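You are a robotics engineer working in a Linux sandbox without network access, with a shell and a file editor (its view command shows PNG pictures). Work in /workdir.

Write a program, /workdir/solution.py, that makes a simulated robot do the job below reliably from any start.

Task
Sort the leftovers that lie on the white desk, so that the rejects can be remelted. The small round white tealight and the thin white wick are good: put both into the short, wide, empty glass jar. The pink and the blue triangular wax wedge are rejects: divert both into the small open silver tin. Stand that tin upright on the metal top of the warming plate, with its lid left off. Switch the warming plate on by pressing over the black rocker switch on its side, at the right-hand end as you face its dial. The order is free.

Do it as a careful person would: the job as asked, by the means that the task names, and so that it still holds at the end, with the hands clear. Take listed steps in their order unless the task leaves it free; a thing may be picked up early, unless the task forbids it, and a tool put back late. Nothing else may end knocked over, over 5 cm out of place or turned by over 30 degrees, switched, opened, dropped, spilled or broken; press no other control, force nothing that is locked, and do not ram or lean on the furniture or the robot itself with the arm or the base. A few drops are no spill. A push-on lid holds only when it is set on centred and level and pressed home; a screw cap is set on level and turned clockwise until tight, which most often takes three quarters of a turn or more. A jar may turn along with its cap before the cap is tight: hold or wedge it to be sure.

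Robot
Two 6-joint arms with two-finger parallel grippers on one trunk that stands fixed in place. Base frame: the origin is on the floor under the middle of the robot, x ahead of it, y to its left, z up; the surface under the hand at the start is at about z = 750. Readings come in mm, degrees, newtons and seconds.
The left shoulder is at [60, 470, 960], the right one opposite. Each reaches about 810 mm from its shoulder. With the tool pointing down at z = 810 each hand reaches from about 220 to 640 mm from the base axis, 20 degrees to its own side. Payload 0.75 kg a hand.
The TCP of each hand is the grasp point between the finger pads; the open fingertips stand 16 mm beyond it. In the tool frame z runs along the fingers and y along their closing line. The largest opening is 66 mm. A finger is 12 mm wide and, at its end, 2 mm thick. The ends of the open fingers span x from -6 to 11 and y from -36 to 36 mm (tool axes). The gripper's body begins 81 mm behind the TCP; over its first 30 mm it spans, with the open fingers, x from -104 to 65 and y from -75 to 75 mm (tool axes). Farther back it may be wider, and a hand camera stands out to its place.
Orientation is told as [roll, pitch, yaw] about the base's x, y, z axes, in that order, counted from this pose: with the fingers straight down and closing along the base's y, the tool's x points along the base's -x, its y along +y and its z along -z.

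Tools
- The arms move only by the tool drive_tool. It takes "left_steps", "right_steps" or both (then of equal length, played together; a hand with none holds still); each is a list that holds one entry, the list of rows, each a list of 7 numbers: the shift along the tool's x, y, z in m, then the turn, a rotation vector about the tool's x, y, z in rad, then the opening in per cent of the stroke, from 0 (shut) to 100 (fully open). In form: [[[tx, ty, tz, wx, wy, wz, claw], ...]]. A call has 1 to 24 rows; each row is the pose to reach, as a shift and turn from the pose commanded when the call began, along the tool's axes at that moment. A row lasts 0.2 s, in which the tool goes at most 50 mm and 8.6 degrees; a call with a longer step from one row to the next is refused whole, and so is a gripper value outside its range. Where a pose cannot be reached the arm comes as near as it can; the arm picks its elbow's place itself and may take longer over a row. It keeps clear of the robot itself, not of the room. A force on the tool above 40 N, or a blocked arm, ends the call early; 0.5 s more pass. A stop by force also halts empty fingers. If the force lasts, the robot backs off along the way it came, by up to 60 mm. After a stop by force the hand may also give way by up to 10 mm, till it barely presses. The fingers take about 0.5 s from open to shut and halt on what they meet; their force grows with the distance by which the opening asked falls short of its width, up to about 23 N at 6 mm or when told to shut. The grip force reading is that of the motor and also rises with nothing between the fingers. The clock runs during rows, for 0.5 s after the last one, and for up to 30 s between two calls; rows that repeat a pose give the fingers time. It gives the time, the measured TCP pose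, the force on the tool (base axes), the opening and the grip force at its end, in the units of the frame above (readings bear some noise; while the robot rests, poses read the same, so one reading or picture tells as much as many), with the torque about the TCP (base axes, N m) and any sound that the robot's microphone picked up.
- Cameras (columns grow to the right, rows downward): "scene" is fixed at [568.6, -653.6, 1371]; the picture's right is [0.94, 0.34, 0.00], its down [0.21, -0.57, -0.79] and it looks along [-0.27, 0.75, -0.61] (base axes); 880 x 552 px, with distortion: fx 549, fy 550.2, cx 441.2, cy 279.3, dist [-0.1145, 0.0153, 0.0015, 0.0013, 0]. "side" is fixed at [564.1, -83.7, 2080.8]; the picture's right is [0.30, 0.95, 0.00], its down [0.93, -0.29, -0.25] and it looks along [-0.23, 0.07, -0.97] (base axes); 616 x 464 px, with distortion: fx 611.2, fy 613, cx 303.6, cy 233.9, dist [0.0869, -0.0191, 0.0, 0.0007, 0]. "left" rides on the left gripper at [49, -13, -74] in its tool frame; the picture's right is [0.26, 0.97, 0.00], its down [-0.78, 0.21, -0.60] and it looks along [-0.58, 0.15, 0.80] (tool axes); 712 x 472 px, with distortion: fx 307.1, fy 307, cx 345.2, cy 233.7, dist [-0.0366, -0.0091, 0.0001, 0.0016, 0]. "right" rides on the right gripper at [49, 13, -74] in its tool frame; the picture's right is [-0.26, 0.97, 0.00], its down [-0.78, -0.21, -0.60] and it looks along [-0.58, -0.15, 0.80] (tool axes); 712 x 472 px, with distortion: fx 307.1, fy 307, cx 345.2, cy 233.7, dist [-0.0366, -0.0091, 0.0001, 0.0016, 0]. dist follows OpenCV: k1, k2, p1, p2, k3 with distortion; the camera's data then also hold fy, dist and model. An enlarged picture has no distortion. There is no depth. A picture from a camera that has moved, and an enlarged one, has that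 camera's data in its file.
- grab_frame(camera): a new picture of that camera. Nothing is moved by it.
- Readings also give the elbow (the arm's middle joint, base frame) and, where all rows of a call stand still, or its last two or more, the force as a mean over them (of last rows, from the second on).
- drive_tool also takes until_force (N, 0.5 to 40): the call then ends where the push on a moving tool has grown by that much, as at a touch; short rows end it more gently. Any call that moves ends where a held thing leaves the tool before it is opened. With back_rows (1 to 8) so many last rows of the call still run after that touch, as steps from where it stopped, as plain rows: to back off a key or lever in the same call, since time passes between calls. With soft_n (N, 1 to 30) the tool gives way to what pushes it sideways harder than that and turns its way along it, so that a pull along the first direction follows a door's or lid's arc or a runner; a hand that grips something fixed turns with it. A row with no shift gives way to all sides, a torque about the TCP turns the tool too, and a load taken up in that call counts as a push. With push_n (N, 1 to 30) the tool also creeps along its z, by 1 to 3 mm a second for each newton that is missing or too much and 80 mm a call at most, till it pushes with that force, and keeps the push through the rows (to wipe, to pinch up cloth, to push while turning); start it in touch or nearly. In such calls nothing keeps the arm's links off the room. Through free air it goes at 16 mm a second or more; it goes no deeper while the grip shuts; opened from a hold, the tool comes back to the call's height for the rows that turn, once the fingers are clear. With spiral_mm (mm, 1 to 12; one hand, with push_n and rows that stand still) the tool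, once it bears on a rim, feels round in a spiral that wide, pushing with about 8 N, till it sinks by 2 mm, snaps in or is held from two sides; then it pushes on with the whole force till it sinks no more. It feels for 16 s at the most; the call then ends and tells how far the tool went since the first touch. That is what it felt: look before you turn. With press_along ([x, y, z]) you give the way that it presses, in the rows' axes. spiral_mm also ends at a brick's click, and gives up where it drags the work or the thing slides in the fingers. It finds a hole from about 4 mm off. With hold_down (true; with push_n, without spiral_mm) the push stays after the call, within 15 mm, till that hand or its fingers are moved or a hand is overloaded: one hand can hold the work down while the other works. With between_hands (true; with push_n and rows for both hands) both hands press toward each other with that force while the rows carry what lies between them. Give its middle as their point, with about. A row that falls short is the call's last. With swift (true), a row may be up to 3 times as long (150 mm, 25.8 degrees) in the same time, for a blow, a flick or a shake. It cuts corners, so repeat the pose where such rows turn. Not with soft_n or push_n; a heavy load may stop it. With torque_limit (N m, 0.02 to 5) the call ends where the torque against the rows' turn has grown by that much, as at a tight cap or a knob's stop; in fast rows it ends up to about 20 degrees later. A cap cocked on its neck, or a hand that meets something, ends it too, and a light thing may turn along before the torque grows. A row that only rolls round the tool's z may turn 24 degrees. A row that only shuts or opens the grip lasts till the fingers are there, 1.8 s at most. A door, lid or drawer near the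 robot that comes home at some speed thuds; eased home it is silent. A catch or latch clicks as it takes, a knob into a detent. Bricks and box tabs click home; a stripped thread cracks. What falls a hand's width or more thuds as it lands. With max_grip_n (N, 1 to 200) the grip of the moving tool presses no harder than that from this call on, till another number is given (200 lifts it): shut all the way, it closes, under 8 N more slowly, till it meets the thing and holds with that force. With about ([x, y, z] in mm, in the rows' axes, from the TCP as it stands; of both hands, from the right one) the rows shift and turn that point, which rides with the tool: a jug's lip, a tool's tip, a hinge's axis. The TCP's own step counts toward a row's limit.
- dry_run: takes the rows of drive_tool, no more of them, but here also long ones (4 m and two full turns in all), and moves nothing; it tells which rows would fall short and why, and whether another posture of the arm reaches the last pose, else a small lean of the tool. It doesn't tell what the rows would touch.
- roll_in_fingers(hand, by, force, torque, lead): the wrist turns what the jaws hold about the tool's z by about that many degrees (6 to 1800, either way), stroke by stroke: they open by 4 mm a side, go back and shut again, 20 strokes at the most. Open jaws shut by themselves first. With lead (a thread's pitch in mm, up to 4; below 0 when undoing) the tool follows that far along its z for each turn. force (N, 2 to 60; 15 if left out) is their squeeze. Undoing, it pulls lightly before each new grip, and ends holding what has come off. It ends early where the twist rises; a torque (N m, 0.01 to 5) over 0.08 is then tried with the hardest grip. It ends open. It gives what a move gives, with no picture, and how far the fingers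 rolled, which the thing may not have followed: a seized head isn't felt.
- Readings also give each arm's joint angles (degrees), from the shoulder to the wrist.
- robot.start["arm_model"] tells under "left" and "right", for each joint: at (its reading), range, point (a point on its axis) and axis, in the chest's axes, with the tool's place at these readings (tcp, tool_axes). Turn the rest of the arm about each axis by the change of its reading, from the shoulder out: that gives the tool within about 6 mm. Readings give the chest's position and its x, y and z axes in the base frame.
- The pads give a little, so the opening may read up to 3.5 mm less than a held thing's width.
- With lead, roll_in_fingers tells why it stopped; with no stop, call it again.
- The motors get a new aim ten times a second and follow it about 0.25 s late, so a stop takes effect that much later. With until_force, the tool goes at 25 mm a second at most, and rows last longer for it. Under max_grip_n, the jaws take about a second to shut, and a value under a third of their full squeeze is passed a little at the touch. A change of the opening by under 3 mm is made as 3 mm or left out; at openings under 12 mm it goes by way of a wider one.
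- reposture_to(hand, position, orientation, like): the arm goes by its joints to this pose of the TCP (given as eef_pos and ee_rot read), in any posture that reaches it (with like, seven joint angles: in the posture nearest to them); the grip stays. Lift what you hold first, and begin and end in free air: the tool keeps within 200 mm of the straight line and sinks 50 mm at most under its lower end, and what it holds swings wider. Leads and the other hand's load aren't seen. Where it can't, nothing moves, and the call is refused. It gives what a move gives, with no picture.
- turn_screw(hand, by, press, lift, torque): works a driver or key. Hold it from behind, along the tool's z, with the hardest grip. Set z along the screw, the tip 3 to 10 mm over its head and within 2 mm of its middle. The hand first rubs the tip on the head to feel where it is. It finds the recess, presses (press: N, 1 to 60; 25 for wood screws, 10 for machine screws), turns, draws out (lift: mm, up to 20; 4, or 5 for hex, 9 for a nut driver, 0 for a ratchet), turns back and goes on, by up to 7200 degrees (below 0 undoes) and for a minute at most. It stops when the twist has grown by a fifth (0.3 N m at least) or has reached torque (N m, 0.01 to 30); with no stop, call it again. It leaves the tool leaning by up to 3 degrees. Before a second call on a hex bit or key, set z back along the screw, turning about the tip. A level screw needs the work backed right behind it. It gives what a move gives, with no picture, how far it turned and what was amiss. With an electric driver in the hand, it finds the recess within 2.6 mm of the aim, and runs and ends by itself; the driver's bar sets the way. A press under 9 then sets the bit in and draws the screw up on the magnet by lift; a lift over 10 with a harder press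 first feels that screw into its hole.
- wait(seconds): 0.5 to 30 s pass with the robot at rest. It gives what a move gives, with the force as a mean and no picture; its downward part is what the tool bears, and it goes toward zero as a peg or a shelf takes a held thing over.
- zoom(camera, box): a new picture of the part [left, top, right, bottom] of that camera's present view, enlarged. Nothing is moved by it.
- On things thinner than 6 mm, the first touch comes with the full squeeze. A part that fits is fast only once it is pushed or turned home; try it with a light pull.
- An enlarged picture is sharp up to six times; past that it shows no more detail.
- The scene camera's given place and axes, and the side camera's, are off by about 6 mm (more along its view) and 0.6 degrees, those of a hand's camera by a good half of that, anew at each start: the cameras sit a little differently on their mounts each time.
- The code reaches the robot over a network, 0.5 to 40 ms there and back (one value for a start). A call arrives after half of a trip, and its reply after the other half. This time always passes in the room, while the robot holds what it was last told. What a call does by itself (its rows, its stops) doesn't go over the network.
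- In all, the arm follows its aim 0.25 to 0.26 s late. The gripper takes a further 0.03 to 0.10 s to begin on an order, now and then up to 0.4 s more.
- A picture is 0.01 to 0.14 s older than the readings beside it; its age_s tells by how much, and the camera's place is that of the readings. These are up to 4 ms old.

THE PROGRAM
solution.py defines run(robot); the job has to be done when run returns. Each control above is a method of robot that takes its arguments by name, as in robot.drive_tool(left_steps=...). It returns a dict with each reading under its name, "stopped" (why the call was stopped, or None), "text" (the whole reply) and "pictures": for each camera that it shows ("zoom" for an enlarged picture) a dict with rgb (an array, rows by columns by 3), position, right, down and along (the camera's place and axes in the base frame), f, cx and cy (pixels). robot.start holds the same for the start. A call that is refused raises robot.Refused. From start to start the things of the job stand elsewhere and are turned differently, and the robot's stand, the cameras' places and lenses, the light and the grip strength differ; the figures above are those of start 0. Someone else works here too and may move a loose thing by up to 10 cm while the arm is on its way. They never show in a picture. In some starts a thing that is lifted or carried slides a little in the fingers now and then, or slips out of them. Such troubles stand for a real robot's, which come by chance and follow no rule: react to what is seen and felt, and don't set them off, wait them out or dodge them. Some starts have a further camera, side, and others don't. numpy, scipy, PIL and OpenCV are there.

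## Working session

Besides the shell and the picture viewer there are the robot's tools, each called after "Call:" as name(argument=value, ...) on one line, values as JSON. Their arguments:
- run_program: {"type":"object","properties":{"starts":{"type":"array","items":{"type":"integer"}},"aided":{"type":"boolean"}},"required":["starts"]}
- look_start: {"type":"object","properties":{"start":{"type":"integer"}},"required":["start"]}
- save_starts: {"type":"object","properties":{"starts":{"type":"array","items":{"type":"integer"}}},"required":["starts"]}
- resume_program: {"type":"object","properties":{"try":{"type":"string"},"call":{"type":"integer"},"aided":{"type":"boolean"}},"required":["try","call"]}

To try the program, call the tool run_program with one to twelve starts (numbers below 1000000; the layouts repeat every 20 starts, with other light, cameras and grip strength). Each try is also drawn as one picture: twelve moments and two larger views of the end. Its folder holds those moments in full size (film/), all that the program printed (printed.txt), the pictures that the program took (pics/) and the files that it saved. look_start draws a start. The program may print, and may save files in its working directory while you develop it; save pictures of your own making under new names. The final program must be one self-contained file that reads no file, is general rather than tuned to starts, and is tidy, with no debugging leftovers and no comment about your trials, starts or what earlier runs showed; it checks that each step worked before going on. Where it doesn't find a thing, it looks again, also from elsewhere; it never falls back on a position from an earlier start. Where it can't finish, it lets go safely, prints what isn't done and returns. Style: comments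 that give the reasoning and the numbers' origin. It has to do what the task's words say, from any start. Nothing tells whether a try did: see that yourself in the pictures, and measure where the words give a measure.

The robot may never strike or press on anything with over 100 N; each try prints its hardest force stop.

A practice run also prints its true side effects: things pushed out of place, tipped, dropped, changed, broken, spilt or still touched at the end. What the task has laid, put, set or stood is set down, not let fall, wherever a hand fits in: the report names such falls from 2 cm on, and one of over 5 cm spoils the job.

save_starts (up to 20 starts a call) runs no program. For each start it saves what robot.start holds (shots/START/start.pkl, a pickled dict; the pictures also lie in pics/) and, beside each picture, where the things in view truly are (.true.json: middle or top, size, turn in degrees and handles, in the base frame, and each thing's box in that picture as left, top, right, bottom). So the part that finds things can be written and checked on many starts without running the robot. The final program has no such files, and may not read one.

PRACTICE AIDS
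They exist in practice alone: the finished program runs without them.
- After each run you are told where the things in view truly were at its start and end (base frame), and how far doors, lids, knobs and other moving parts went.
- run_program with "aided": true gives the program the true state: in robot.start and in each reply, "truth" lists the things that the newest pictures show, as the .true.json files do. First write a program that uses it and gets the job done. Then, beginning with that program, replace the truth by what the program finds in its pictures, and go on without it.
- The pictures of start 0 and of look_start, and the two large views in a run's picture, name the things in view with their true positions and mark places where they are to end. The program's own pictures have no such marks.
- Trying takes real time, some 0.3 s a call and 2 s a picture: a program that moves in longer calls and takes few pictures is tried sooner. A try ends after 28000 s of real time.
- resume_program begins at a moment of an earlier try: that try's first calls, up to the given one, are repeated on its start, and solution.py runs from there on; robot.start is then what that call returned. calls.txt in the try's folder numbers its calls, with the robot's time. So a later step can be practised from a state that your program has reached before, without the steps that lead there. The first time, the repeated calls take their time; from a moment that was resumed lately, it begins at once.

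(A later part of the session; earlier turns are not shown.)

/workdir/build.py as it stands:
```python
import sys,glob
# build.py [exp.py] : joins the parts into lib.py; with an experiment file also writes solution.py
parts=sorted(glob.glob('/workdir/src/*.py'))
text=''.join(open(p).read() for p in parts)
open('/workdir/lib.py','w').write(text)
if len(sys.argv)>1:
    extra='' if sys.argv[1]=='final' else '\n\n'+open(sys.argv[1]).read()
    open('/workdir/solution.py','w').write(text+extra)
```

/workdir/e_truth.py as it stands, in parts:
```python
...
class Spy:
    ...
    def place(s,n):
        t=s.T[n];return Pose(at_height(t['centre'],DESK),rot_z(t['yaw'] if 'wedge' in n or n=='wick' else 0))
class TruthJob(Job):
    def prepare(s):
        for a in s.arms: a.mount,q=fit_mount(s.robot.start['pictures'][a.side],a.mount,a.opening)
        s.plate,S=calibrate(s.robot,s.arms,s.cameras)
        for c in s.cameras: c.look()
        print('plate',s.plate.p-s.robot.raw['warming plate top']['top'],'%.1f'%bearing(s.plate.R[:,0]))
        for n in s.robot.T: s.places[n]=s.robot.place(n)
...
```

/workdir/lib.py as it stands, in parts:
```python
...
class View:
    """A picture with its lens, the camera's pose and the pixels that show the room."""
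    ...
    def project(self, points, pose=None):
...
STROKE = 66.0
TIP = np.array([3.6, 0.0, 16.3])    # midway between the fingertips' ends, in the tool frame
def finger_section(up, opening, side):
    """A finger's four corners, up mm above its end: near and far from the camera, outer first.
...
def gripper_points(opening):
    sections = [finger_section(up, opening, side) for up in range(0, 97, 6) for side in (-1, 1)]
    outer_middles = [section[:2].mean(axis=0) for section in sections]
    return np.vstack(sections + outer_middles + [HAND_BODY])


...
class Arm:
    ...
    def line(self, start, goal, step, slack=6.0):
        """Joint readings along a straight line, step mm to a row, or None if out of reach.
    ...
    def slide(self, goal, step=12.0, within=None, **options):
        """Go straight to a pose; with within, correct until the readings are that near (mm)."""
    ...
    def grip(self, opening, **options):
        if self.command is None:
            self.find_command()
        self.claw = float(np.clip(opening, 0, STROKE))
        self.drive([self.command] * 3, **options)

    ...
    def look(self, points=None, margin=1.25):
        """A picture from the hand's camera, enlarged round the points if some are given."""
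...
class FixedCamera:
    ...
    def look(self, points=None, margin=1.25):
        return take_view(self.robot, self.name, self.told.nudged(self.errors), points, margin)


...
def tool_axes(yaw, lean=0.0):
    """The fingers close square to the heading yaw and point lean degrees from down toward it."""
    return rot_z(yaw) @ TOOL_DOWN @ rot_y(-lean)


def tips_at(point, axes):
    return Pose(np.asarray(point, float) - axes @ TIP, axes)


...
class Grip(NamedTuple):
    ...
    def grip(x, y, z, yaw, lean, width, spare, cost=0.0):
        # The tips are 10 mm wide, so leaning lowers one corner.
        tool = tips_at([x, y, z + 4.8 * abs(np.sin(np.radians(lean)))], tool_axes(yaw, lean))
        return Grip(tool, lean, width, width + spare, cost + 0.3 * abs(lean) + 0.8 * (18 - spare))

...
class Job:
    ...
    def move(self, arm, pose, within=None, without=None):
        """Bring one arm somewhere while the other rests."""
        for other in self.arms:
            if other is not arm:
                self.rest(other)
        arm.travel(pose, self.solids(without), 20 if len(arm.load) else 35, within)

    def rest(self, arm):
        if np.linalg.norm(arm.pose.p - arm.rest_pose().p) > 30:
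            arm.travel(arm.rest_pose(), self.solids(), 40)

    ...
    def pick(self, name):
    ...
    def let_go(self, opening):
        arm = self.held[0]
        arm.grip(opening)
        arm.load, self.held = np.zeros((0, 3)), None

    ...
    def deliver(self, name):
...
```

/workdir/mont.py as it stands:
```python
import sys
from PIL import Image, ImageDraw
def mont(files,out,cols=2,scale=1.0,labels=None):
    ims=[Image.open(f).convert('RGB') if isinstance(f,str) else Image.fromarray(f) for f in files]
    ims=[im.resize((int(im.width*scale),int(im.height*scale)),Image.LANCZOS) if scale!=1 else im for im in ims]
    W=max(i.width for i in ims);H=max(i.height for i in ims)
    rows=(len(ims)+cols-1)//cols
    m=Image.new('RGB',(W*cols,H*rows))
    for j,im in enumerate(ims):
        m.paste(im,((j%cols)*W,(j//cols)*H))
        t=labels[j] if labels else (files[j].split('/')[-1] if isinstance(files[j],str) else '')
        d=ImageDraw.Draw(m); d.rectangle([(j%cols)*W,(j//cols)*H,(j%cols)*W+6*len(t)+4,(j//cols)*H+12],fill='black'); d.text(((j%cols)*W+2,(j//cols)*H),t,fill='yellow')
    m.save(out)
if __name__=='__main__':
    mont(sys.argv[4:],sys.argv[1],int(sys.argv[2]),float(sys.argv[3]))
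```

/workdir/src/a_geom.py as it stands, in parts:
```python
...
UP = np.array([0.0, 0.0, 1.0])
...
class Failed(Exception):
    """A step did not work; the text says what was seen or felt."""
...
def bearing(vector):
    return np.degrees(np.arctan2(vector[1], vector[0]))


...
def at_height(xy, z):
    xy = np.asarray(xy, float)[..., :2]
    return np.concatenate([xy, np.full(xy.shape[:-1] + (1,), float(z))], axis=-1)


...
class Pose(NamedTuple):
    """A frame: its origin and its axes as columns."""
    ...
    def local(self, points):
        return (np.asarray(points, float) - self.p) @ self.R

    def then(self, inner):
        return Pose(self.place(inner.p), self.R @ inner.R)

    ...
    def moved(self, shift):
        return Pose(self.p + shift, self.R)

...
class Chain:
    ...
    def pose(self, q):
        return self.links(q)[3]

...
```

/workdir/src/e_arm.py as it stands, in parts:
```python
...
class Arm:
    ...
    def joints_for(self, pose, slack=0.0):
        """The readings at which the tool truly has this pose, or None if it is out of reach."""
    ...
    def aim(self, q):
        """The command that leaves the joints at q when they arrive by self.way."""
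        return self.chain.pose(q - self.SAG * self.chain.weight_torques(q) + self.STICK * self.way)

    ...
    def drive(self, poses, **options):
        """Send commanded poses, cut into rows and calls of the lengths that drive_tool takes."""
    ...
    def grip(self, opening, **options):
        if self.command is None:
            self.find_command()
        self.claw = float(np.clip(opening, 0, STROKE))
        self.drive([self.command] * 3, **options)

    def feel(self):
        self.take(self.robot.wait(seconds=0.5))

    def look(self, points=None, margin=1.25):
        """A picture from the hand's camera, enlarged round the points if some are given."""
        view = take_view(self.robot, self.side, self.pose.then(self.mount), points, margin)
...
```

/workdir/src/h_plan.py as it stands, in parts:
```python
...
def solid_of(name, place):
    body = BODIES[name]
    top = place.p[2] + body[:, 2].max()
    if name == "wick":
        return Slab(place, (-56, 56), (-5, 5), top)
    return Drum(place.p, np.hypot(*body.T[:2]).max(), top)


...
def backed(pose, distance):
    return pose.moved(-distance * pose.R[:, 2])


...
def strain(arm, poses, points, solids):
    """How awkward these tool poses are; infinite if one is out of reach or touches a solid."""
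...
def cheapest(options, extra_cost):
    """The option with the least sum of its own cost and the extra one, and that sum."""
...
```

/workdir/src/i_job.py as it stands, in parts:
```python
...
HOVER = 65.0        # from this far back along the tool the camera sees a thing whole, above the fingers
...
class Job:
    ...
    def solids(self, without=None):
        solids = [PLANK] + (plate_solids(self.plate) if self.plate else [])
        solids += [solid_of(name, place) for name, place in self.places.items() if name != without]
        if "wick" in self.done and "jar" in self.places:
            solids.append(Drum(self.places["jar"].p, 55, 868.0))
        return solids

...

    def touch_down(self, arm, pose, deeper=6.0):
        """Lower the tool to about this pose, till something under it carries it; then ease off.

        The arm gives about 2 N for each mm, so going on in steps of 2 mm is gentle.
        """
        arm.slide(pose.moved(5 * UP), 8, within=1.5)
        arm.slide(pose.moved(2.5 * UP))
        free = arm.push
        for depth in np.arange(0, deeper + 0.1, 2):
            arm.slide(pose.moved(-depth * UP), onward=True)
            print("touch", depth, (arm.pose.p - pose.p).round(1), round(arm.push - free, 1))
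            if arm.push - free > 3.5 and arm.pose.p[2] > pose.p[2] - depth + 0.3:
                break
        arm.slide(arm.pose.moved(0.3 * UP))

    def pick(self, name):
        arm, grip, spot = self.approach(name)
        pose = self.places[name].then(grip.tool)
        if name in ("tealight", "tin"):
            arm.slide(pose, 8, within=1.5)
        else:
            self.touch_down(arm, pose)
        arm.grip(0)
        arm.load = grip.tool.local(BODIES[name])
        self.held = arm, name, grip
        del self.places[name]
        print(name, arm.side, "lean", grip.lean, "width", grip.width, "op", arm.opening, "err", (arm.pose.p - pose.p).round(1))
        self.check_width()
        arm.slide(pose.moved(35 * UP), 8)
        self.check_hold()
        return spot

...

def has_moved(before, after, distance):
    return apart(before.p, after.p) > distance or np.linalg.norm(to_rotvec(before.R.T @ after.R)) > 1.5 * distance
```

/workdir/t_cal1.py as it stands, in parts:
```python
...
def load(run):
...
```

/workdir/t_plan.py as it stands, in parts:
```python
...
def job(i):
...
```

Call:
run_program(starts=[0,6], aided=true)

```text
start 0: the program crashed; ended at 166 s after 118 calls; force stops 1, the hardest at 40 N; side effects: candle tin is still touched; picture: runs/010_start0/film.png
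truly, at the start (base frame, mm): tealight middle [469.0, -263.0, 758.0], turned 18.0 degrees; empty candle jar middle [261.0, -263.0, 794.0], turned -127.0 degrees; waxed wick middle [369.0, -97.0, 758.0], turned 71.0 degrees; wax wedge middle [228.0, 14.0, 753.0], turned 103.0 degrees; candle tin middle [311.0, 115.0, 775.0], turned 10.0 degrees; wax wedge middle [397.0, 288.0, 753.0], turned 59.0 degrees; warming plate top [537.0, 159.0, 862.0], turned -82.0 degrees; warming plate switch middle [568.0, 6.0, 806.0], turned to -0.0 degrees (shut 0.0, open 24.0); warming plate dial middle [452.0, 125.0, 795.0], turned to 0.0 degrees (shut 0.0, open 210.0); warming plate middle [541.0, 151.0, 806.0], turned -82.0 degrees; candle tin lid middle [550.0, -320.0, 755.0], turned -90.0 degrees; heat gun middle [500.0, 452.0, 774.0], turned -103.0 degrees
truly, at the end (base frame, mm): tealight middle [262.0, -261.0, 765.0], turned 33.0 degrees; empty candle jar middle [262.0, -261.0, 794.0], turned -126.0 degrees; waxed wick middle [259.0, -264.0, 808.0], turned -135.0 degrees; wax wedge middle [408.0, 286.0, 763.0], turned -70.0 degrees; candle tin middle [406.0, 281.0, 781.0], turned 67.0 degrees; wax wedge middle [397.0, 287.0, 753.0], turned 60.0 degrees; warming plate top [538.0, 159.0, 862.0], turned -82.0 degrees; warming plate switch middle [568.0, 5.0, 806.0], turned to -0.0 degrees (shut 0.0, open 24.0); warming plate dial middle [452.0, 126.0, 795.0], turned to 0.0 degrees (shut 0.0, open 210.0); warming plate middle [541.0, 151.0, 806.0], turned -82.0 degrees; heat gun middle [500.0, 452.0, 774.0], turned -103.0 degrees; heat gun switch middle [508.0, 491.0, 803.0], turned to -0.0 degrees (shut 0.0, open 24.0); warming plate cord middle [536.0, 189.0, 567.0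]; tare key middle [768.0, 179.0, 768.0], slid to -0.0 (shut 0.0, open 2.0); candle tin lid middle [550.0, -320.0, 755.0], turned -90.0 degrees; zip bag middle [842.0, 360.0, 755.0]
truly, parts that move: warming plate switch turns from 0 (shut) to 24 (open) degrees: -0 at the start, -0 to -0 on the way, -0 at the end; warming plate dial turns from 0 (shut) to 210 (open) degrees: 0 at the start, 0 to 0 on the way, 0 at the end; heat gun switch turns from 0 (shut) to 24 (open) degrees: -0 at the start, -0 to -0 on the way, -0 at the end; front box flap turns from 0 (shut) to 200 (open) degrees: 181.1 at the start, 181.1 to 181.1 on the way, 181.1 at the end; tare key slides from 0 (shut) to 2 (open) mm: -0 at the start, -0 to -0 on the way, -0 at the end
plate [-3.9 -0.2  0. ] -81.4
tealight right lean 0 width 38 op 36.7 err [-1.5 -1.1 -0.8]
  hold tealight [1.7 0.5 1. ] tilt 0 op 36.7
  hold tealight [1.7 1.  2.2] tilt 0 op 36.7
release lean 0 low 802.9 F -10.0
== tealight [262.0, -261.0, 765.0] 0 cpu 1
touch 0.0 [ 2.7 -0.9  0.7] 1.8
touch 2.0 [ 2.7 -0.9  0.3] 4.8
wick right lean 15 width 2.5 op 1.6 err [ 4.  -1.5 -0. ]
  hold wick [ 5.2  0.2 -0. ] tilt 2 op 1.6
  hold wick [ 0.4 -0.1  3.3] tilt 50 op 1.6
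release lean 35 low 777.1 F -5.9
== wick [259.0, -264.0, 808.0] 53 cpu 2
touch 0.0 [-0.5 -0.6  0.8] 1.0
touch 2.0 [-0.4 -1.5  0.5] 3.5
pink wedge left lean 0 width 33 op 33.9 err [-0.1 -2.9  0.7]
  hold pink wedge [-2.2 -0.6  0.2] tilt 1 op 33.9
  hold pink wedge [ 8.8 -4.8 -0.5] tilt 1 op 33.9
release lean 0 low 787.3 F -7.4
== pink wedge [323.0, 117.0, 836.0] 19 cpu 3
Traceback (most recent call last):
  File "solution.py", line 1251, in run
    t=time.process_time();a=j.deliver(n);a.look();j.done.add(n);print('==',n,robot.T[n]['centre'],robot.T[n]['tilt'],'cpu %.0f'%(time.process_time()-t))
                            ~~~~~~~~~^^^
  File "solution.py", line 1197, in deliver
    spot = self.pick(name)
  File "solution.py", line 1122, in pick
    arm, grip, spot = self.approach(name)
                      ~~~~~~~~~~~~~^^^^^^
  File "solution.py", line 1100, in approach
    arm.slide(backed(planned.then(grip.tool), 22), within=1.5)
    ~~~~~~~~~^^^^^^^^^^^^^^^^^^^^^^^^^^^^^^^^^^^^^^^^^^^^^^^^^
  File "solution.py", line 477, in slide
    self.follow(path + path[-1:], **options)
    ~~~~~~~~~~~^^^^^^^^^^^^^^^^^^^^^^^^^^^^^
  File "solution.py", line 452, in follow
    self.drive(poses, **options)
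    ~~~~~~~~~~^^^^^^^^^^^^^^^^^^
  File "solution.py", line 439, in drive
    raise Stopped(f"the {self.side} arm stopped: {reply['stopped']}")
<run_path>.Stopped: the left arm stopped: stopped in row 5 (left hand): the force on the tool passed its limit at 40 N (the readings are from after the stop); the commanded pose is now the measured one

start 6: the program crashed; ended at 170 s after 128 calls; force stops 0; side effects: candle tin tipped; wedge is still touched; candle tin was dropped, not set down; wedge was dropped, not set down; picture: runs/010_start6/film.png
truly, at the start (base frame, mm): tealight middle [457.0, -180.0, 758.0], turned -84.0 degrees; empty candle jar middle [303.0, -279.0, 794.0], turned -133.0 degrees; waxed wick middle [277.0, -127.0, 758.0], turned -13.0 degrees; wax wedge middle [354.0, -71.0, 753.0], turned 170.0 degrees; candle tin middle [264.0, -37.0, 775.0], turned 72.0 degrees; wax wedge middle [219.0, 76.0, 753.0], turned 139.0 degrees; warming plate top [537.0, 109.0, 862.0], turned -82.0 degrees; warming plate switch middle [568.0, -44.0, 806.0], turned to -0.0 degrees (shut 0.0, open 24.0); warming plate dial middle [452.0, 75.0, 795.0], turned to 0.0 degrees (shut 0.0, open 210.0); warming plate middle [541.0, 101.0, 806.0], turned -82.0 degrees; candle tin lid middle [550.0, -370.0, 755.0], turned -90.0 degrees; front box flap middle [771.0, -69.0, 974.0], turned to 181.1 degrees (shut 0.0, open 200.0)
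truly, at the end (base frame, mm): tealight middle [302.0, -279.0, 765.0], turned -85.0 degrees; empty candle jar middle [301.0, -279.0, 794.0], turned -134.0 degrees; waxed wick middle [286.0, -288.0, 823.0], turned -150.0 degrees; wax wedge middle [453.0, -376.0, 753.0], turned 122.0 degrees; candle tin middle [496.0, -415.0, 785.0], turned -122.0 degrees; wax wedge middle [275.0, -45.0, 862.0], turned -132.0 degrees; warming plate top [537.0, 109.0, 862.0], turned -82.0 degrees; warming plate switch middle [568.0, -44.0, 806.0], turned to -0.0 degrees (shut 0.0, open 24.0); warming plate dial middle [452.0, 75.0, 795.0], turned to 0.0 degrees (shut 0.0, open 210.0); warming plate middle [541.0, 101.0, 806.0], turned -82.0 degrees; candle tin lid middle [577.0, -358.0, 755.0], turned -68.0 degrees
truly, parts that move: warming plate switch turns from 0 (shut) to 24 (open) degrees: -0 at the start, -0 to -0 on the way, -0 at the end; warming plate dial turns from 0 (shut) to 210 (open) degrees: 0 at the start, 0 to 0 on the way, 0 at the end; front box flap turns from 0 (shut) to 200 (open) degrees: 181.1 at the start, 181.1 to 181.1 on the way, 181.1 at the end; heat gun switch turns from 0 (shut) to 24 (open) degrees: -0 at the start, -0 to -0 on the way, -0 at the end; tare key slides from 0 (shut) to 2 (open) mm: -0 at the start, -0 to -0 on the way, -0 at the end; left box flap turns from 0 (shut) to 200 (open) degrees: 158.1 at the start, 158.1 to 158.1 on the way, 158.1 at the end
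plate [0.7 3.4 0. ] -81.4
tealight right lean 0 width 38 op 36.5 err [-0.7 -0.3 -0.7]
  hold tealight [1.8 0.1 1.1] tilt 0 op 36.5
  hold tealight [0.5 0.5 1.1] tilt 0 op 36.5
release lean 0 low 801.6 F -8.6
== tealight [302.0, -279.0, 765.0] 0 cpu 1
touch 0.0 [0.7 0.8 1.2] 1.1
touch 2.0 [0.6 0.8 0.5] 3.0
touch 4.0 [0.7 1.1 0.5] 7.1
wick right lean 25 width 2.5 op 1.5 err [1.9 2.  0.8]
  hold wick [-0.9 -7.5 -0.5] tilt 1 op 1.5
  hold wick [-5.8 -5.1  4. ] tilt 51 op 1.5
release lean 25 low 778.5 F 7.4
== wick [286.0, -288.0, 823.0] 54 cpu 2
touch 0.0 [-1.9 -1.8  0.2] 1.6
touch 2.0 [-1.8 -1.6  0.2] 5.7
pink wedge right lean 0 width 39 op 38.0 err [-2.9 -1.1  0.3]
  hold pink wedge [-2.3 -3.7 -0.1] tilt 1 op 38.0
  hold pink wedge [ 2.6 -5.4  0.3] tilt 1 op 38.0
release lean 0 low 790.7 F -7.1
== pink wedge [262.0, -35.0, 835.0] 8 cpu 3
touch 0.0 [ 1.7  0.1 -0.4] 0.8
touch 2.0 [ 1.8 -0.2 -0.4] 3.9
blue wedge left lean 20 width 33 op 33.6 err [ 3.4 -1.1  1. ]
  hold blue wedge [-7.9 -6.  -0.2] tilt 1 op 33.6
  hold blue wedge [ 2.7 -7.7 -1.8] tilt 20 op 33.6
Traceback (most recent call last):
  File "solution.py", line 1251, in run
    t=time.process_time();a=j.deliver(n);a.look();j.done.add(n);print('==',n,robot.T[n]['centre'],robot.T[n]['tilt'],'cpu %.0f'%(time.process_time()-t))
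                            ~~~~~~~~~^^^
  File "solution.py", line 1203, in deliver
    return self.put_in()
           ~~~~~~~~~~~^^
  File "solution.py", line 1157, in put_in
    raise Failed(f"the {arm.side} hand cannot bring the {name} to the {vessel}")
<run_path>.Failed: the left hand cannot bring the blue wedge to the tin
```

```bash
cd /workdir; ls runs/010_start0/pics | grep png | tail -22 | tr '\n' ' ';  python3 mont.py /tmp/a.png 3 0.7 $(ls runs/010_start0/pics/*{left,right}.png | sort | tail -15 | head -14)
```

```text
042_right.png 046_right.png 050_right.png 053_right.png 054_right.png 057_right.png 063_right.png 067_right.png 069_right.png 083_right.png 087_right.png 088_right.png 091_right.png 100_right.png 105_left.png 108_left.png 117_left.png 120_left.png 121_left.png 126_left.png 135_left.png 138_left.png 
```

View /tmp/a.png

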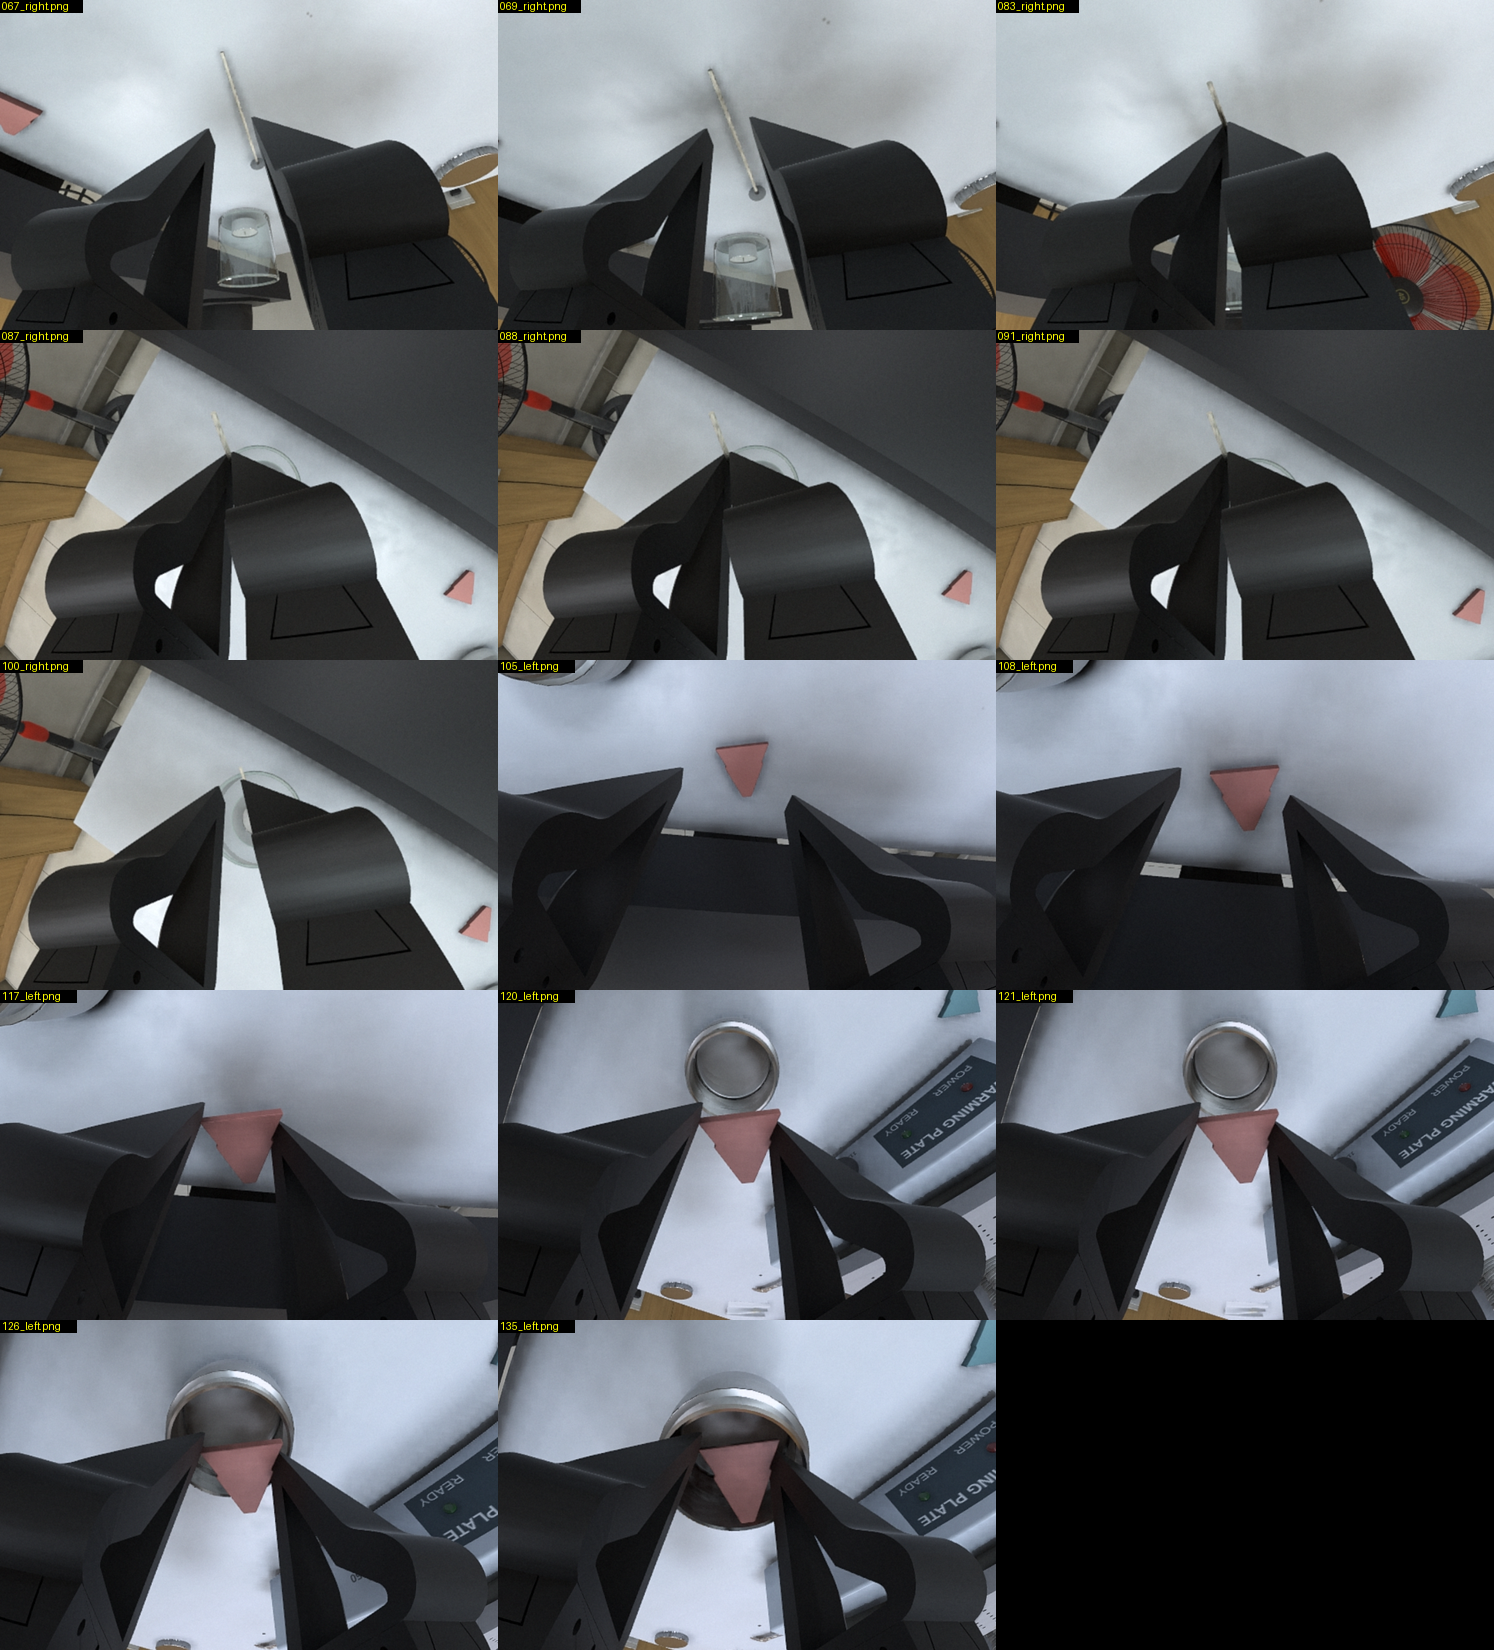

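```bash
cd /workdir && cat e_truth.py - > e_p3.py <<'E'
def run(robot):
    robot=Spy(robot);j=TruthJob(robot);j.prepare();a=j.arms[0]
    for op in (34,40,46):
        tin=np.array(robot.T['tin']['centre']);g=tips_at(at_height(tin,825),tool_axes(-50));a.claw=op;j.move(a,g,1);a.look()
        d=15-(op-34)/2/.39;z0=800-d+6;a.slide(g.moved(UP*(z0-825)),within=1);o=f'op {a.opening}:'
        for k in range(1,9):
            h=g.moved(UP*(z0-2*k-825));a.slide(h,onward=True);o+=f' [{z0-2*k:.0f} {a.pose.place(TIP)[2]:.1f} F{a.push:.0f}]'
            if a.pose.p[2]-h.p[2]>2.5: break
        print(o,robot.T['tin']['centre']);a.look();a.grip(op-8);a.slide(g)
    # drop from above
    j.places['tin']=robot.place('tin');j.pick('pink wedge');tin=np.array(robot.T['tin']['centre'])
    g=tips_at(at_height(tin,818),tool_axes(-50));j.move(a,g,1);a.look();j.let_go(48);a.look();print(robot.T['pink wedge'])
    j.deliver('tin');a.look();print(robot.T['tin'],robot.T['pink wedge'])
    # the switch
    a=j.arms[1];pl=j.plate;R=pl.R@tool_axes(180,45);top=pl.place([156.3,9.35+3,-53]);a.claw=0
    g=tips_at(top+pl.R@[40,0,10],R);j.move(a,g,1);a.look();a.look(top+np.array([[-40,-40,-40],[40,40,40]]))
    g=tips_at(top+pl.R@[8,0,0],R);a.slide(g,within=1);a.look()
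    for k in range(1,8):
        h=g.moved(pl.R@[-2*k,0,0]);a.slide(h);print(k,pl.local(a.pose.place(TIP)),pl.R.T@a.force,robot.raw['warming plate switch']['now'],robot.last['text'][-150:] if 'click' in robot.last['text'] else '')
        if robot.raw['warming plate switch']['now']>20: break
    a.slide(tips_at(top+pl.R@[40,0,10],R));a.look(top+np.array([[-40,-40,-40],[40,40,40]]))
    for a in j.arms: j.rest(a)
    for c in j.cameras: c.look(pl.place(np.array([[-150,-90,-100],[160,-90,-100],[160,80,0],[-150,80,0]])))
E
python3 build.py e_p3.py
```

```text
(no output)
```

Call:
run_program(starts=[0], aided=true)

```text
start 0: the program crashed; ended at 156 s after 122 calls; force stops 0; side effects: none; picture: runs/011_start0/film.png
truly, at the start (base frame, mm): tealight middle [469.0, -263.0, 758.0], turned 18.0 degrees; empty candle jar middle [261.0, -263.0, 794.0], turned -127.0 degrees; waxed wick middle [369.0, -97.0, 758.0], turned 71.0 degrees; wax wedge middle [228.0, 14.0, 753.0], turned 103.0 degrees; candle tin middle [311.0, 115.0, 775.0], turned 10.0 degrees; wax wedge middle [397.0, 288.0, 753.0], turned 59.0 degrees; warming plate top [537.0, 159.0, 862.0], turned -82.0 degrees; warming plate switch middle [568.0, 6.0, 806.0], turned to -0.0 degrees (shut 0.0, open 24.0); warming plate dial middle [452.0, 125.0, 795.0], turned to 0.0 degrees (shut 0.0, open 210.0); warming plate middle [541.0, 151.0, 806.0], turned -82.0 degrees; candle tin lid middle [550.0, -320.0, 755.0], turned -90.0 degrees; heat gun middle [500.0, 452.0, 774.0], turned -103.0 degrees
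truly, at the end (base frame, mm): tealight middle [469.0, -263.0, 758.0], turned 18.0 degrees; empty candle jar middle [261.0, -263.0, 794.0], turned -127.0 degrees; waxed wick middle [369.0, -97.0, 758.0], turned 71.0 degrees; wax wedge middle [540.0, 158.0, 869.0], turned 35.0 degrees; candle tin middle [538.0, 162.0, 887.0], turned 132.0 degrees; wax wedge middle [397.0, 288.0, 753.0], turned 59.0 degrees; warming plate top [537.0, 159.0, 862.0], turned -82.0 degrees; warming plate switch middle [568.0, 6.0, 806.0], turned to -0.0 degrees (shut 0.0, open 24.0); heat gun switch middle [508.0, 491.0, 803.0], turned to -0.0 degrees (shut 0.0, open 24.0); heat gun middle [500.0, 452.0, 774.0], turned -103.0 degrees; heat gun cord middle [548.0, 701.0, 947.0]; wax wedge middle [261.0, 720.0, 753.0], turned 50.0 degrees; candle tin lid middle [550.0, -320.0, 755.0], turned -90.0 degrees; wax wedge middle [214.0, 726.0, 753.0], turned -75.0 degrees; wax wedge middle [303.0, 755.0, 753.0], turned -80.0 degrees; wax wedge middle [243.0, 760.0, 753.0], turned 110.0 degrees
truly, parts that move: warming plate switch turns from 0 (shut) to 24 (open) degrees: -0 at the start, -0 to -0 on the way, -0 at the end; warming plate dial turns from 0 (shut) to 210 (open) degrees: 0 at the start, 0 to 0 on the way, 0 at the end; heat gun switch turns from 0 (shut) to 24 (open) degrees: -0 at the start, -0 to -0 on the way, -0 at the end; front box flap turns from 0 (shut) to 200 (open) degrees: 181.1 at the start, 181.1 to 181.1 on the way, 181.1 at the end; tare key slides from 0 (shut) to 2 (open) mm: -0 at the start, -0 to -0 on the way, -0 at the end
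plate [-3.8 -1.   0. ] -81.5
op 33.9: [789 791.6 F-7] [313.0, 116.0, 775.0]
op 40.2: [797 799.0 F-3] [795 798.8 F-1] [313.0, 116.0, 775.0]
op 46.0: [804 806.0 F-3] [802 806.2 F-1] [313.0, 116.0, 775.0]
touch 0.0 [ 0.4 -0.4  0.4] 1.2
touch 2.0 [ 0.6 -1.4  0.5] 2.6
touch 4.0 [ 0.6 -1.7  0.5] 3.8
pink wedge left lean 0 width 33 op 33.9 err [ 1.2 -3.3  1. ]
  hold pink wedge [-3.5 -0.  -0.2] tilt 0 op 33.9
{'name': 'wax wedge', 'centre': [307.0, 116.0, 757.0], 'size': [37.0, 39.0, 6.0], 'yaw': -88.0, 'tilt': 180, 'foot_top_z': [754.0, 760.0]}
tin left lean 0 width 2 op 2.7 err [-0.3 -0.2 -0.6]
  hold tin [5.2 1.  1.6] tilt 2 op 2.7
  hold tin [3.4 4.1 0.8] tilt 2 op 2.7
touch 0.0 [ 0.5  0.8 -0.4] 0.5
touch 2.0 [ 0.7  0.8 -0.4] 0.8
touch 4.0 [ 0.9  0.6 -0.5] 2.8
touch 6.0 [ 0.9  0.7 -0.6] 3.4
{'name': 'candle tin', 'centre': [538.0, 162.0, 887.0], 'size': [72.0, 72.0, 50.0], 'yaw': 132.0, 'tilt': 0, 'foot_top_z': [862.0, 912.0]} {'name': 'wax wedge', 'centre': [540.0, 158.0, 869.0], 'size': [37.0, 39.0, 6.0], 'yaw': 35.0, 'tilt': 180, 'foot_top_z': [866.0, 872.0]}
Traceback (most recent call last):
  File "solution.py", line 1263, in run
    g=tips_at(top+pl.R@[40,0,10],R);j.move(a,g,1);a.look();a.look(top+np.array([[-40,-40,-40],[40,40,40]]))
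                                    ~~~~~~^^^^^^^
  File "solution.py", line 1017, in move
    arm.travel(pose, self.solids(without), 20 if len(arm.load) else 35, within)
    ~~~~~~~~~~^^^^^^^^^^^^^^^^^^^^^^^^^^^^^^^^^^^^^^^^^^^^^^^^^^^^^^^^^^^^^^^^^
  File "solution.py", line 520, in travel
    raise Failed(f"no clear way for the {self.side} arm to {goal.p.round()}")
<run_path>.Failed: no clear way for the right arm to [576. -43. 833.]
```

```bash
cd /workdir
cat >> src/h_plan.py <<'E'

# The rocker in the plate's frame: where its raised upper half is pressed.
ROCKER = np.array([158.0, 12.5, -51.5])


class Press(NamedTuple):
    tool: Pose          # in the plate's frame, just touching the rocker
    cost: float


def presses():
    """The ways to touch the rocker with a corner of the shut fingertips.

    Square to the plate's end is best, but the switch is at the limit of the right arm's reach,
    and pointing more along the arm makes it longer.
    """
    tip = np.vstack([finger_section(0, 0, side) for side in (-1, 1)])
    out = []
    for skew, lean in itertools.product((0, 10, 20, 30, 40, 50), (35, 45, 55, 62, 70)):
        axes = tool_axes(180 - skew, lean)
        corners = tip @ axes.T
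        first = corners[corners[:, 0] < corners[:, 0].min() + 1].mean(axis=0)
        out.append(Press(Pose(ROCKER - first, axes), 0.25 * skew + 0.3 * abs(lean - 45)))
    return out

E
python3 - <<'E'
p='src/e_arm.py';s=open(p).read()
s=s.replace('''        self.claw = float(np.clip(opening, 0, STROKE))
        self.drive([self.command] * 3, **options)
''','''        self.claw = float(np.clip(opening, 0, STROKE))
        self.drive([self.command] * 3, **options)

    def ease(self):
        """Stop pressing: aim at the pose that the tool has."""
        self.way = np.zeros(6)
        self.drive([self.aim(self.q)])
''')
open(p,'w').write(s)
p='src/i_job.py';s=open(p).read()
a=s.index('    def touch_down(');b=s.index('    def pick(')
s=s[:a]+'''    def touch(self, arm, pose, way=-UP, beyond=8.0):
        """Move the tool along a way to about this pose, till something stops it; then ease off.

        The arm gives 1 to 2 N for each mm that it is held back, so steps of 2 mm are gentle.
        """
        arm.slide(pose.moved(-6 * way), 8, within=1.5)
        arm.slide(pose.moved(-3 * way))
        force, lag = arm.force @ way, (pose.p - arm.pose.p) @ way - 3
        for depth in np.arange(0, beyond + 0.1, 2):
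            arm.slide(pose.moved(depth * way), onward=True)
            held_back = (pose.p - arm.pose.p) @ way + depth - min(lag, 1)
            print("touch", depth, (arm.pose.p - pose.p).round(1), round(held_back, 1), round(force - arm.force @ way, 1))
            if held_back > 3 or (held_back > 1 and force - arm.force @ way > 3.5):
                break
        arm.ease()

'''+s[b:]
s=s.replace("self.touch_down(","self.touch(")
s=s.replace('''        if name == "wick":
            return backed(release.moved(70 * UP), 30)
        return backed(tips_at(rim, release.R), HOVER)
''','''        return backed(tips_at(rim, release.R), 115 if name == "wick" else HOVER)
''')
s=s.replace('''

def has_moved(''','''
    def plan_press(self):
        arm, points = self.arms[1], gripper_points(0.0)
        behind_tips = points[points[:, 2] < TIP[2] - 14]

        def extra(press):
            pose = self.plate.then(press.tool)
            return strain(arm, [pose, backed(pose, HOVER), pose.moved(-6 * self.plate.R[:, 0])], behind_tips, self.solids())

        press, _ = cheapest(presses(), extra)
        if press is None:
            raise Failed("the right hand cannot reach the switch")
        return arm, self.plate.then(press.tool)


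def has_moved(''')
open(p,'w').write(s)
E
cat e_truth.py - > e_p3.py <<'E'
def run(robot):
    robot=Spy(robot);j=TruthJob(robot);j.prepare();a=j.arms[0]
    for op in (34,40,46):
        tin=np.array(robot.T['tin']['centre']);g=tips_at(at_height(tin,825),tool_axes(-50));a.claw=op;j.move(a,g,1);a.look()
        z0=800-(15-(op-34)/2/.39)+10;a.slide(g.moved(UP*(z0+4-825)),within=1);a.slide(g.moved(UP*(z0-825)));o=f'op {a.opening}:'
        for k in range(1,12):
            h=g.moved(UP*(z0-2*k-825));a.slide(h,onward=True);o+=f' [{z0-2*k:.0f} {a.pose.place(TIP)[2]:.1f} F{a.push:.0f}]'
            if a.pose.p[2]-h.p[2]>3: break
        print(o,robot.T['tin']['centre']);a.look();a.grip(op-10);a.slide(g)
    a,g=j.plan_press();pl=j.plate;a.claw=0;print(pl.R.T@g.R[:,2],a.joints_for(g));box=pl.place(ROCKER)+np.array([[-40,-40,-40],[40,40,40]])
    j.move(a,backed(g,HOVER),1.5);V=[a.look(),a.look(box)]
    a.slide(g.moved(pl.R@[7,0,0]),within=1.2);a.look();a.slide(g.moved(pl.R@[4,0,0]));a.heard=''
    for k in range(-1,6):
        h=g.moved(pl.R@[-2*k,0,0]);a.slide(h,onward=True);print(k,pl.R.T@(a.pose.p-g.p),pl.R.T@a.force,robot.raw['warming plate switch']['now'])
        if robot.raw['warming plate switch']['now']>20: print(robot.last['text']);break
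    a.slide(backed(g,HOVER),within=1.5);V+=[a.look(),a.look(box)]
    for a in j.arms: j.rest(a)
    for c in j.cameras: c.look(pl.place(np.array([[-150,-90,-100],[160,-90,-100],[160,80,0],[-150,80,0]])))
    pickle.dump(([dict(v.__dict__,pose=tuple(v.pose)) for v in V],tuple(pl)),open('V.pkl','wb'))
E
python3 build.py e_p3.py; cat > t_press.py <<'E'
from t_plan import *
for i in range(20):
    j=job(i)
    for n in ('tealight','wick','pink wedge','blue wedge','tin'): j.places.pop(n)
    try: a,g=j.plan_press();z=j.plate.R.T@g.R[:,2];print(i,j.plate.p,'skew %.0f lean %.0f'%(180-bearing(z),np.degrees(np.arccos(-z[2]))),a.joints_for(g))
    except Failed as e: print(i,j.plate.p,e)
E
python3 t_press.py
```

```text
0 [537. 159. 862.] skew 20 lean 62 [  31.   60.   59.   80.   41. -103.]
1 [537. 159. 862.] skew 20 lean 62 [  31.   60.   59.   80.   41. -103.]
2 [487. 109. 862.] skew 0 lean 55 [  27.   56.   62.   64.   59. -105.]
3 [487. 159. 862.] skew 0 lean 62 [  30.   63.   52.   71.   60. -105.]
4 [537. 159. 862.] skew 20 lean 62 [  31.   60.   59.   80.   41. -103.]
5 [537. 159. 862.] skew 20 lean 62 [  31.   60.   59.   80.   41. -103.]
6 [537. 109. 862.] skew 10 lean 70 [  24.   63.   58.   85.   58. -116.]
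7 [537. 159. 862.] skew 20 lean 62 [  31.   60.   59.   80.   41. -103.]
8 [537. 109. 862.] skew 10 lean 70 [  24.   63.   58.   85.   58. -116.]
9 [487. 159. 862.] skew 0 lean 62 [  30.   63.   52.   71.   60. -105.]
10 [537. 159. 862.] skew 20 lean 62 [  31.   60.   59.   80.   41. -103.]
11 [537. 209. 862.] skew 30 lean 70 [  37.   64.   58.  105.   30. -119.]
12 [587. 109. 862.] skew 30 lean 70 [  26.   62.   62.   99.   40. -119.]
13 [537. 159. 862.] skew 20 lean 62 [  31.   60.   59.   80.   41. -103.]
14 [537. 209. 862.] skew 30 lean 70 [  37.   64.   58.  105.   30. -119.]
15 [537. 159. 862.] skew 20 lean 62 [  31.   60.   59.   80.   41. -103.]
16 [537. 209. 862.] skew 30 lean 70 [  37.   64.   58.  105.   30. -119.]
17 [587. 109. 862.] skew 30 lean 70 [  26.   62.   62.   99.   40. -119.]
18 [537. 159. 862.] skew 20 lean 62 [  31.   60.   59.   80.   41. -103.]
19 [537. 109. 862.] skew 10 lean 70 [  24.   63.   58.   85.   58. -116.]
```

Call:
run_program(starts=[0], aided=true)

```text
start 0: the program ran to its end; ended at 137 s after 112 calls; force stops 0; side effects: none; picture: runs/012_start0/film.png
truly, at the start (base frame, mm): tealight middle [469.0, -263.0, 758.0], turned 18.0 degrees; empty candle jar middle [261.0, -263.0, 794.0], turned -127.0 degrees; waxed wick middle [369.0, -97.0, 758.0], turned 71.0 degrees; wax wedge middle [228.0, 14.0, 753.0], turned 103.0 degrees; candle tin middle [311.0, 115.0, 775.0], turned 10.0 degrees; wax wedge middle [397.0, 288.0, 753.0], turned 59.0 degrees; warming plate top [537.0, 159.0, 862.0], turned -82.0 degrees; warming plate switch middle [568.0, 6.0, 806.0], turned to -0.0 degrees (shut 0.0, open 24.0); warming plate dial middle [452.0, 125.0, 795.0], turned to 0.0 degrees (shut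 0.0, open 210.0); warming plate middle [541.0, 151.0, 806.0], turned -82.0 degrees; candle tin lid middle [550.0, -320.0, 755.0], turned -90.0 degrees; heat gun middle [500.0, 452.0, 774.0], turned -103.0 degrees
truly, at the end (base frame, mm): tealight middle [469.0, -263.0, 758.0], turned 18.0 degrees; empty candle jar middle [261.0, -263.0, 794.0], turned -127.0 degrees; waxed wick middle [369.0, -97.0, 758.0], turned 71.0 degrees; wax wedge middle [228.0, 14.0, 753.0], turned 103.0 degrees; candle tin middle [317.0, 114.0, 775.0], turned 11.0 degrees; wax wedge middle [397.0, 288.0, 753.0], turned 59.0 degrees; warming plate top [537.0, 159.0, 862.0], turned -82.0 degrees; warming plate switch middle [568.0, 6.0, 806.0], turned to 24.0 degrees (shut 0.0, open 24.0); heat gun switch middle [508.0, 491.0, 803.0], turned to -0.0 degrees (shut 0.0, open 24.0); heat gun middle [500.0, 452.0, 774.0], turned -103.0 degrees; heat gun cord middle [548.0, 701.0, 947.0]; candle tin lid middle [550.0, -320.0, 755.0], turned -90.0 degrees; wax wedge middle [261.0, 720.0, 753.0], turned 50.0 degrees; wax wedge middle [214.0, 726.0, 753.0], turned -75.0 degrees; wax wedge middle [303.0, 755.0, 753.0], turned -80.0 degrees; wax wedge middle [243.0, 760.0, 753.0], turned 110.0 degrees
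truly, parts that move: warming plate switch turns from 0 (shut) to 24 (open) degrees: -0 at the start, -0 to 24 on the way, 24 at the end; warming plate dial turns from 0 (shut) to 210 (open) degrees: 0 at the start, 0 to 0 on the way, 0 at the end; heat gun switch turns from 0 (shut) to 24 (open) degrees: -0 at the start, -0 to -0 on the way, -0 at the end; front box flap turns from 0 (shut) to 200 (open) degrees: 181.1 at the start, 181.1 to 181.1 on the way, 181.1 at the end; tare key slides from 0 (shut) to 2 (open) mm: -0 at the start, -0 to -0 on the way, -0 at the end
plate [-4.  -0.9  0. ] -81.4
op 33.9: [793 793.6 F7] [791 790.7 F6] [789 789.6 F6] [787 787.6 F6] [785 785.4 F6] [783 783.4 F6] [781 782.5 F8] [779 781.6 F12] [777 781.2 F12] [314.0, 116.0, 775.0]
op 40.2: [801 800.0 F8] [799 799.9 F12] [797 796.1 F6] [795 794.3 F6] [793 792.3 F6] [791 789.6 F6] [789 788.3 F7] [787 788.0 F10] [785 787.5 F13] [783 787.3 F14] [319.0, 117.0, 775.0]
op 46.4: [808 808.3 F6] [806 806.2 F7] [804 804.1 F7] [802 802.2 F7] [800 800.4 F6] [798 800.2 F11] [796 800.1 F13] [320.0, 117.0, 776.0]
[-0.8  0.3 -0.5] [  31.    60.1   59.3   81.    40.4 -103.4]
-1 [4.  1.3 1.4] [ 10.9 -21.8   7.3] 1.1
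0 [1.  1.  2.6] [ 10.9 -20.4   7.2] 24.0
time_s: 126.1
left_eef_pos: [335.6, 476.8, 1035.9]
left_ee_rot: [3.8, -2.0, 0.5]
left_contact_force: [3.8, -0.6, -2.9]
left_ft_torque: [-0.02, -0.21, 0.0]
left_opening: 35.9
left_grip_force: 0.0
left_joint angles: [1.4, -16.8, 0.0, 112.4, -3.9, 82.5, 2.4]
left_elbow: [30.0, 471.0, 1264.0]
right_eef_pos: [573.0, -14.5, 820.6]
right_ee_rot: [1.0, -62.6, 75.8]
right_contact_force: [-18.6, -13.8, 7.2]
right_ft_torque: [0.25, 0.21, 0.35]
right_opening: 0.0
right_grip_force: 17.1
right_joint angles: [30.9, 59.9, 0.0, 59.4, 81.0, 40.3, -103.4]
right_elbow: [308.0, -321.9, 1059.1]
right joints allow a turn about the tool's z of: [270.0, -70.0]
chest position: [-0.2, 0.1, 959.8]
chest axes: [[1.0, 0.0, 0.0], [0.0, 1.0, 0.0], [0.0, 0.0, 1.0]]
heard: click
```

```bash
cd /workdir
cat > t_sw.py <<'E'
from lib import *
import pickle
from mont import mont
V,pl=pickle.load(open('runs/012_start0/V.pkl','rb'));pl=Pose(*pl);ims=[]
for k,d in enumerate(V):
    v=View.__new__(View);v.__dict__.update(d);v.pose=Pose(*d['pose'])
    if k%2==0: continue
    for u in (154,160):
        g=np.stack(np.meshgrid(np.arange(-25,70,.2),np.arange(-25,-85,-.2)),-1);P=pl.place(np.concatenate([np.full(g.shape[:2]+(1,),u),g],-1))
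        im=cv2.remap(v.rgb,v.project(P).astype(np.float32),None,cv2.INTER_LINEAR);im=(255*(im/255)**.55).astype(np.uint8)
        for t in range(-20,70,10): cv2.line(im,((t+25)*5,0),((t+25)*5,8+8*(t==0)),(255,0,0))
        for t in range(-30,-85,-10): cv2.line(im,(0,(-25-t)*5),(8+8*(t==-50),(-25-t)*5),(255,0,0))
        ims.append(im)
mont(ims,'/tmp/b.png',2)
E
python3 t_sw.py; python3 mont.py /tmp/a.png 3 0.6 $(ls runs/012_start0/pics/*.png | sort | tail -7 | grep -v xx | sed -n '1,2p;4,7p')
```

```text
(no output)
```

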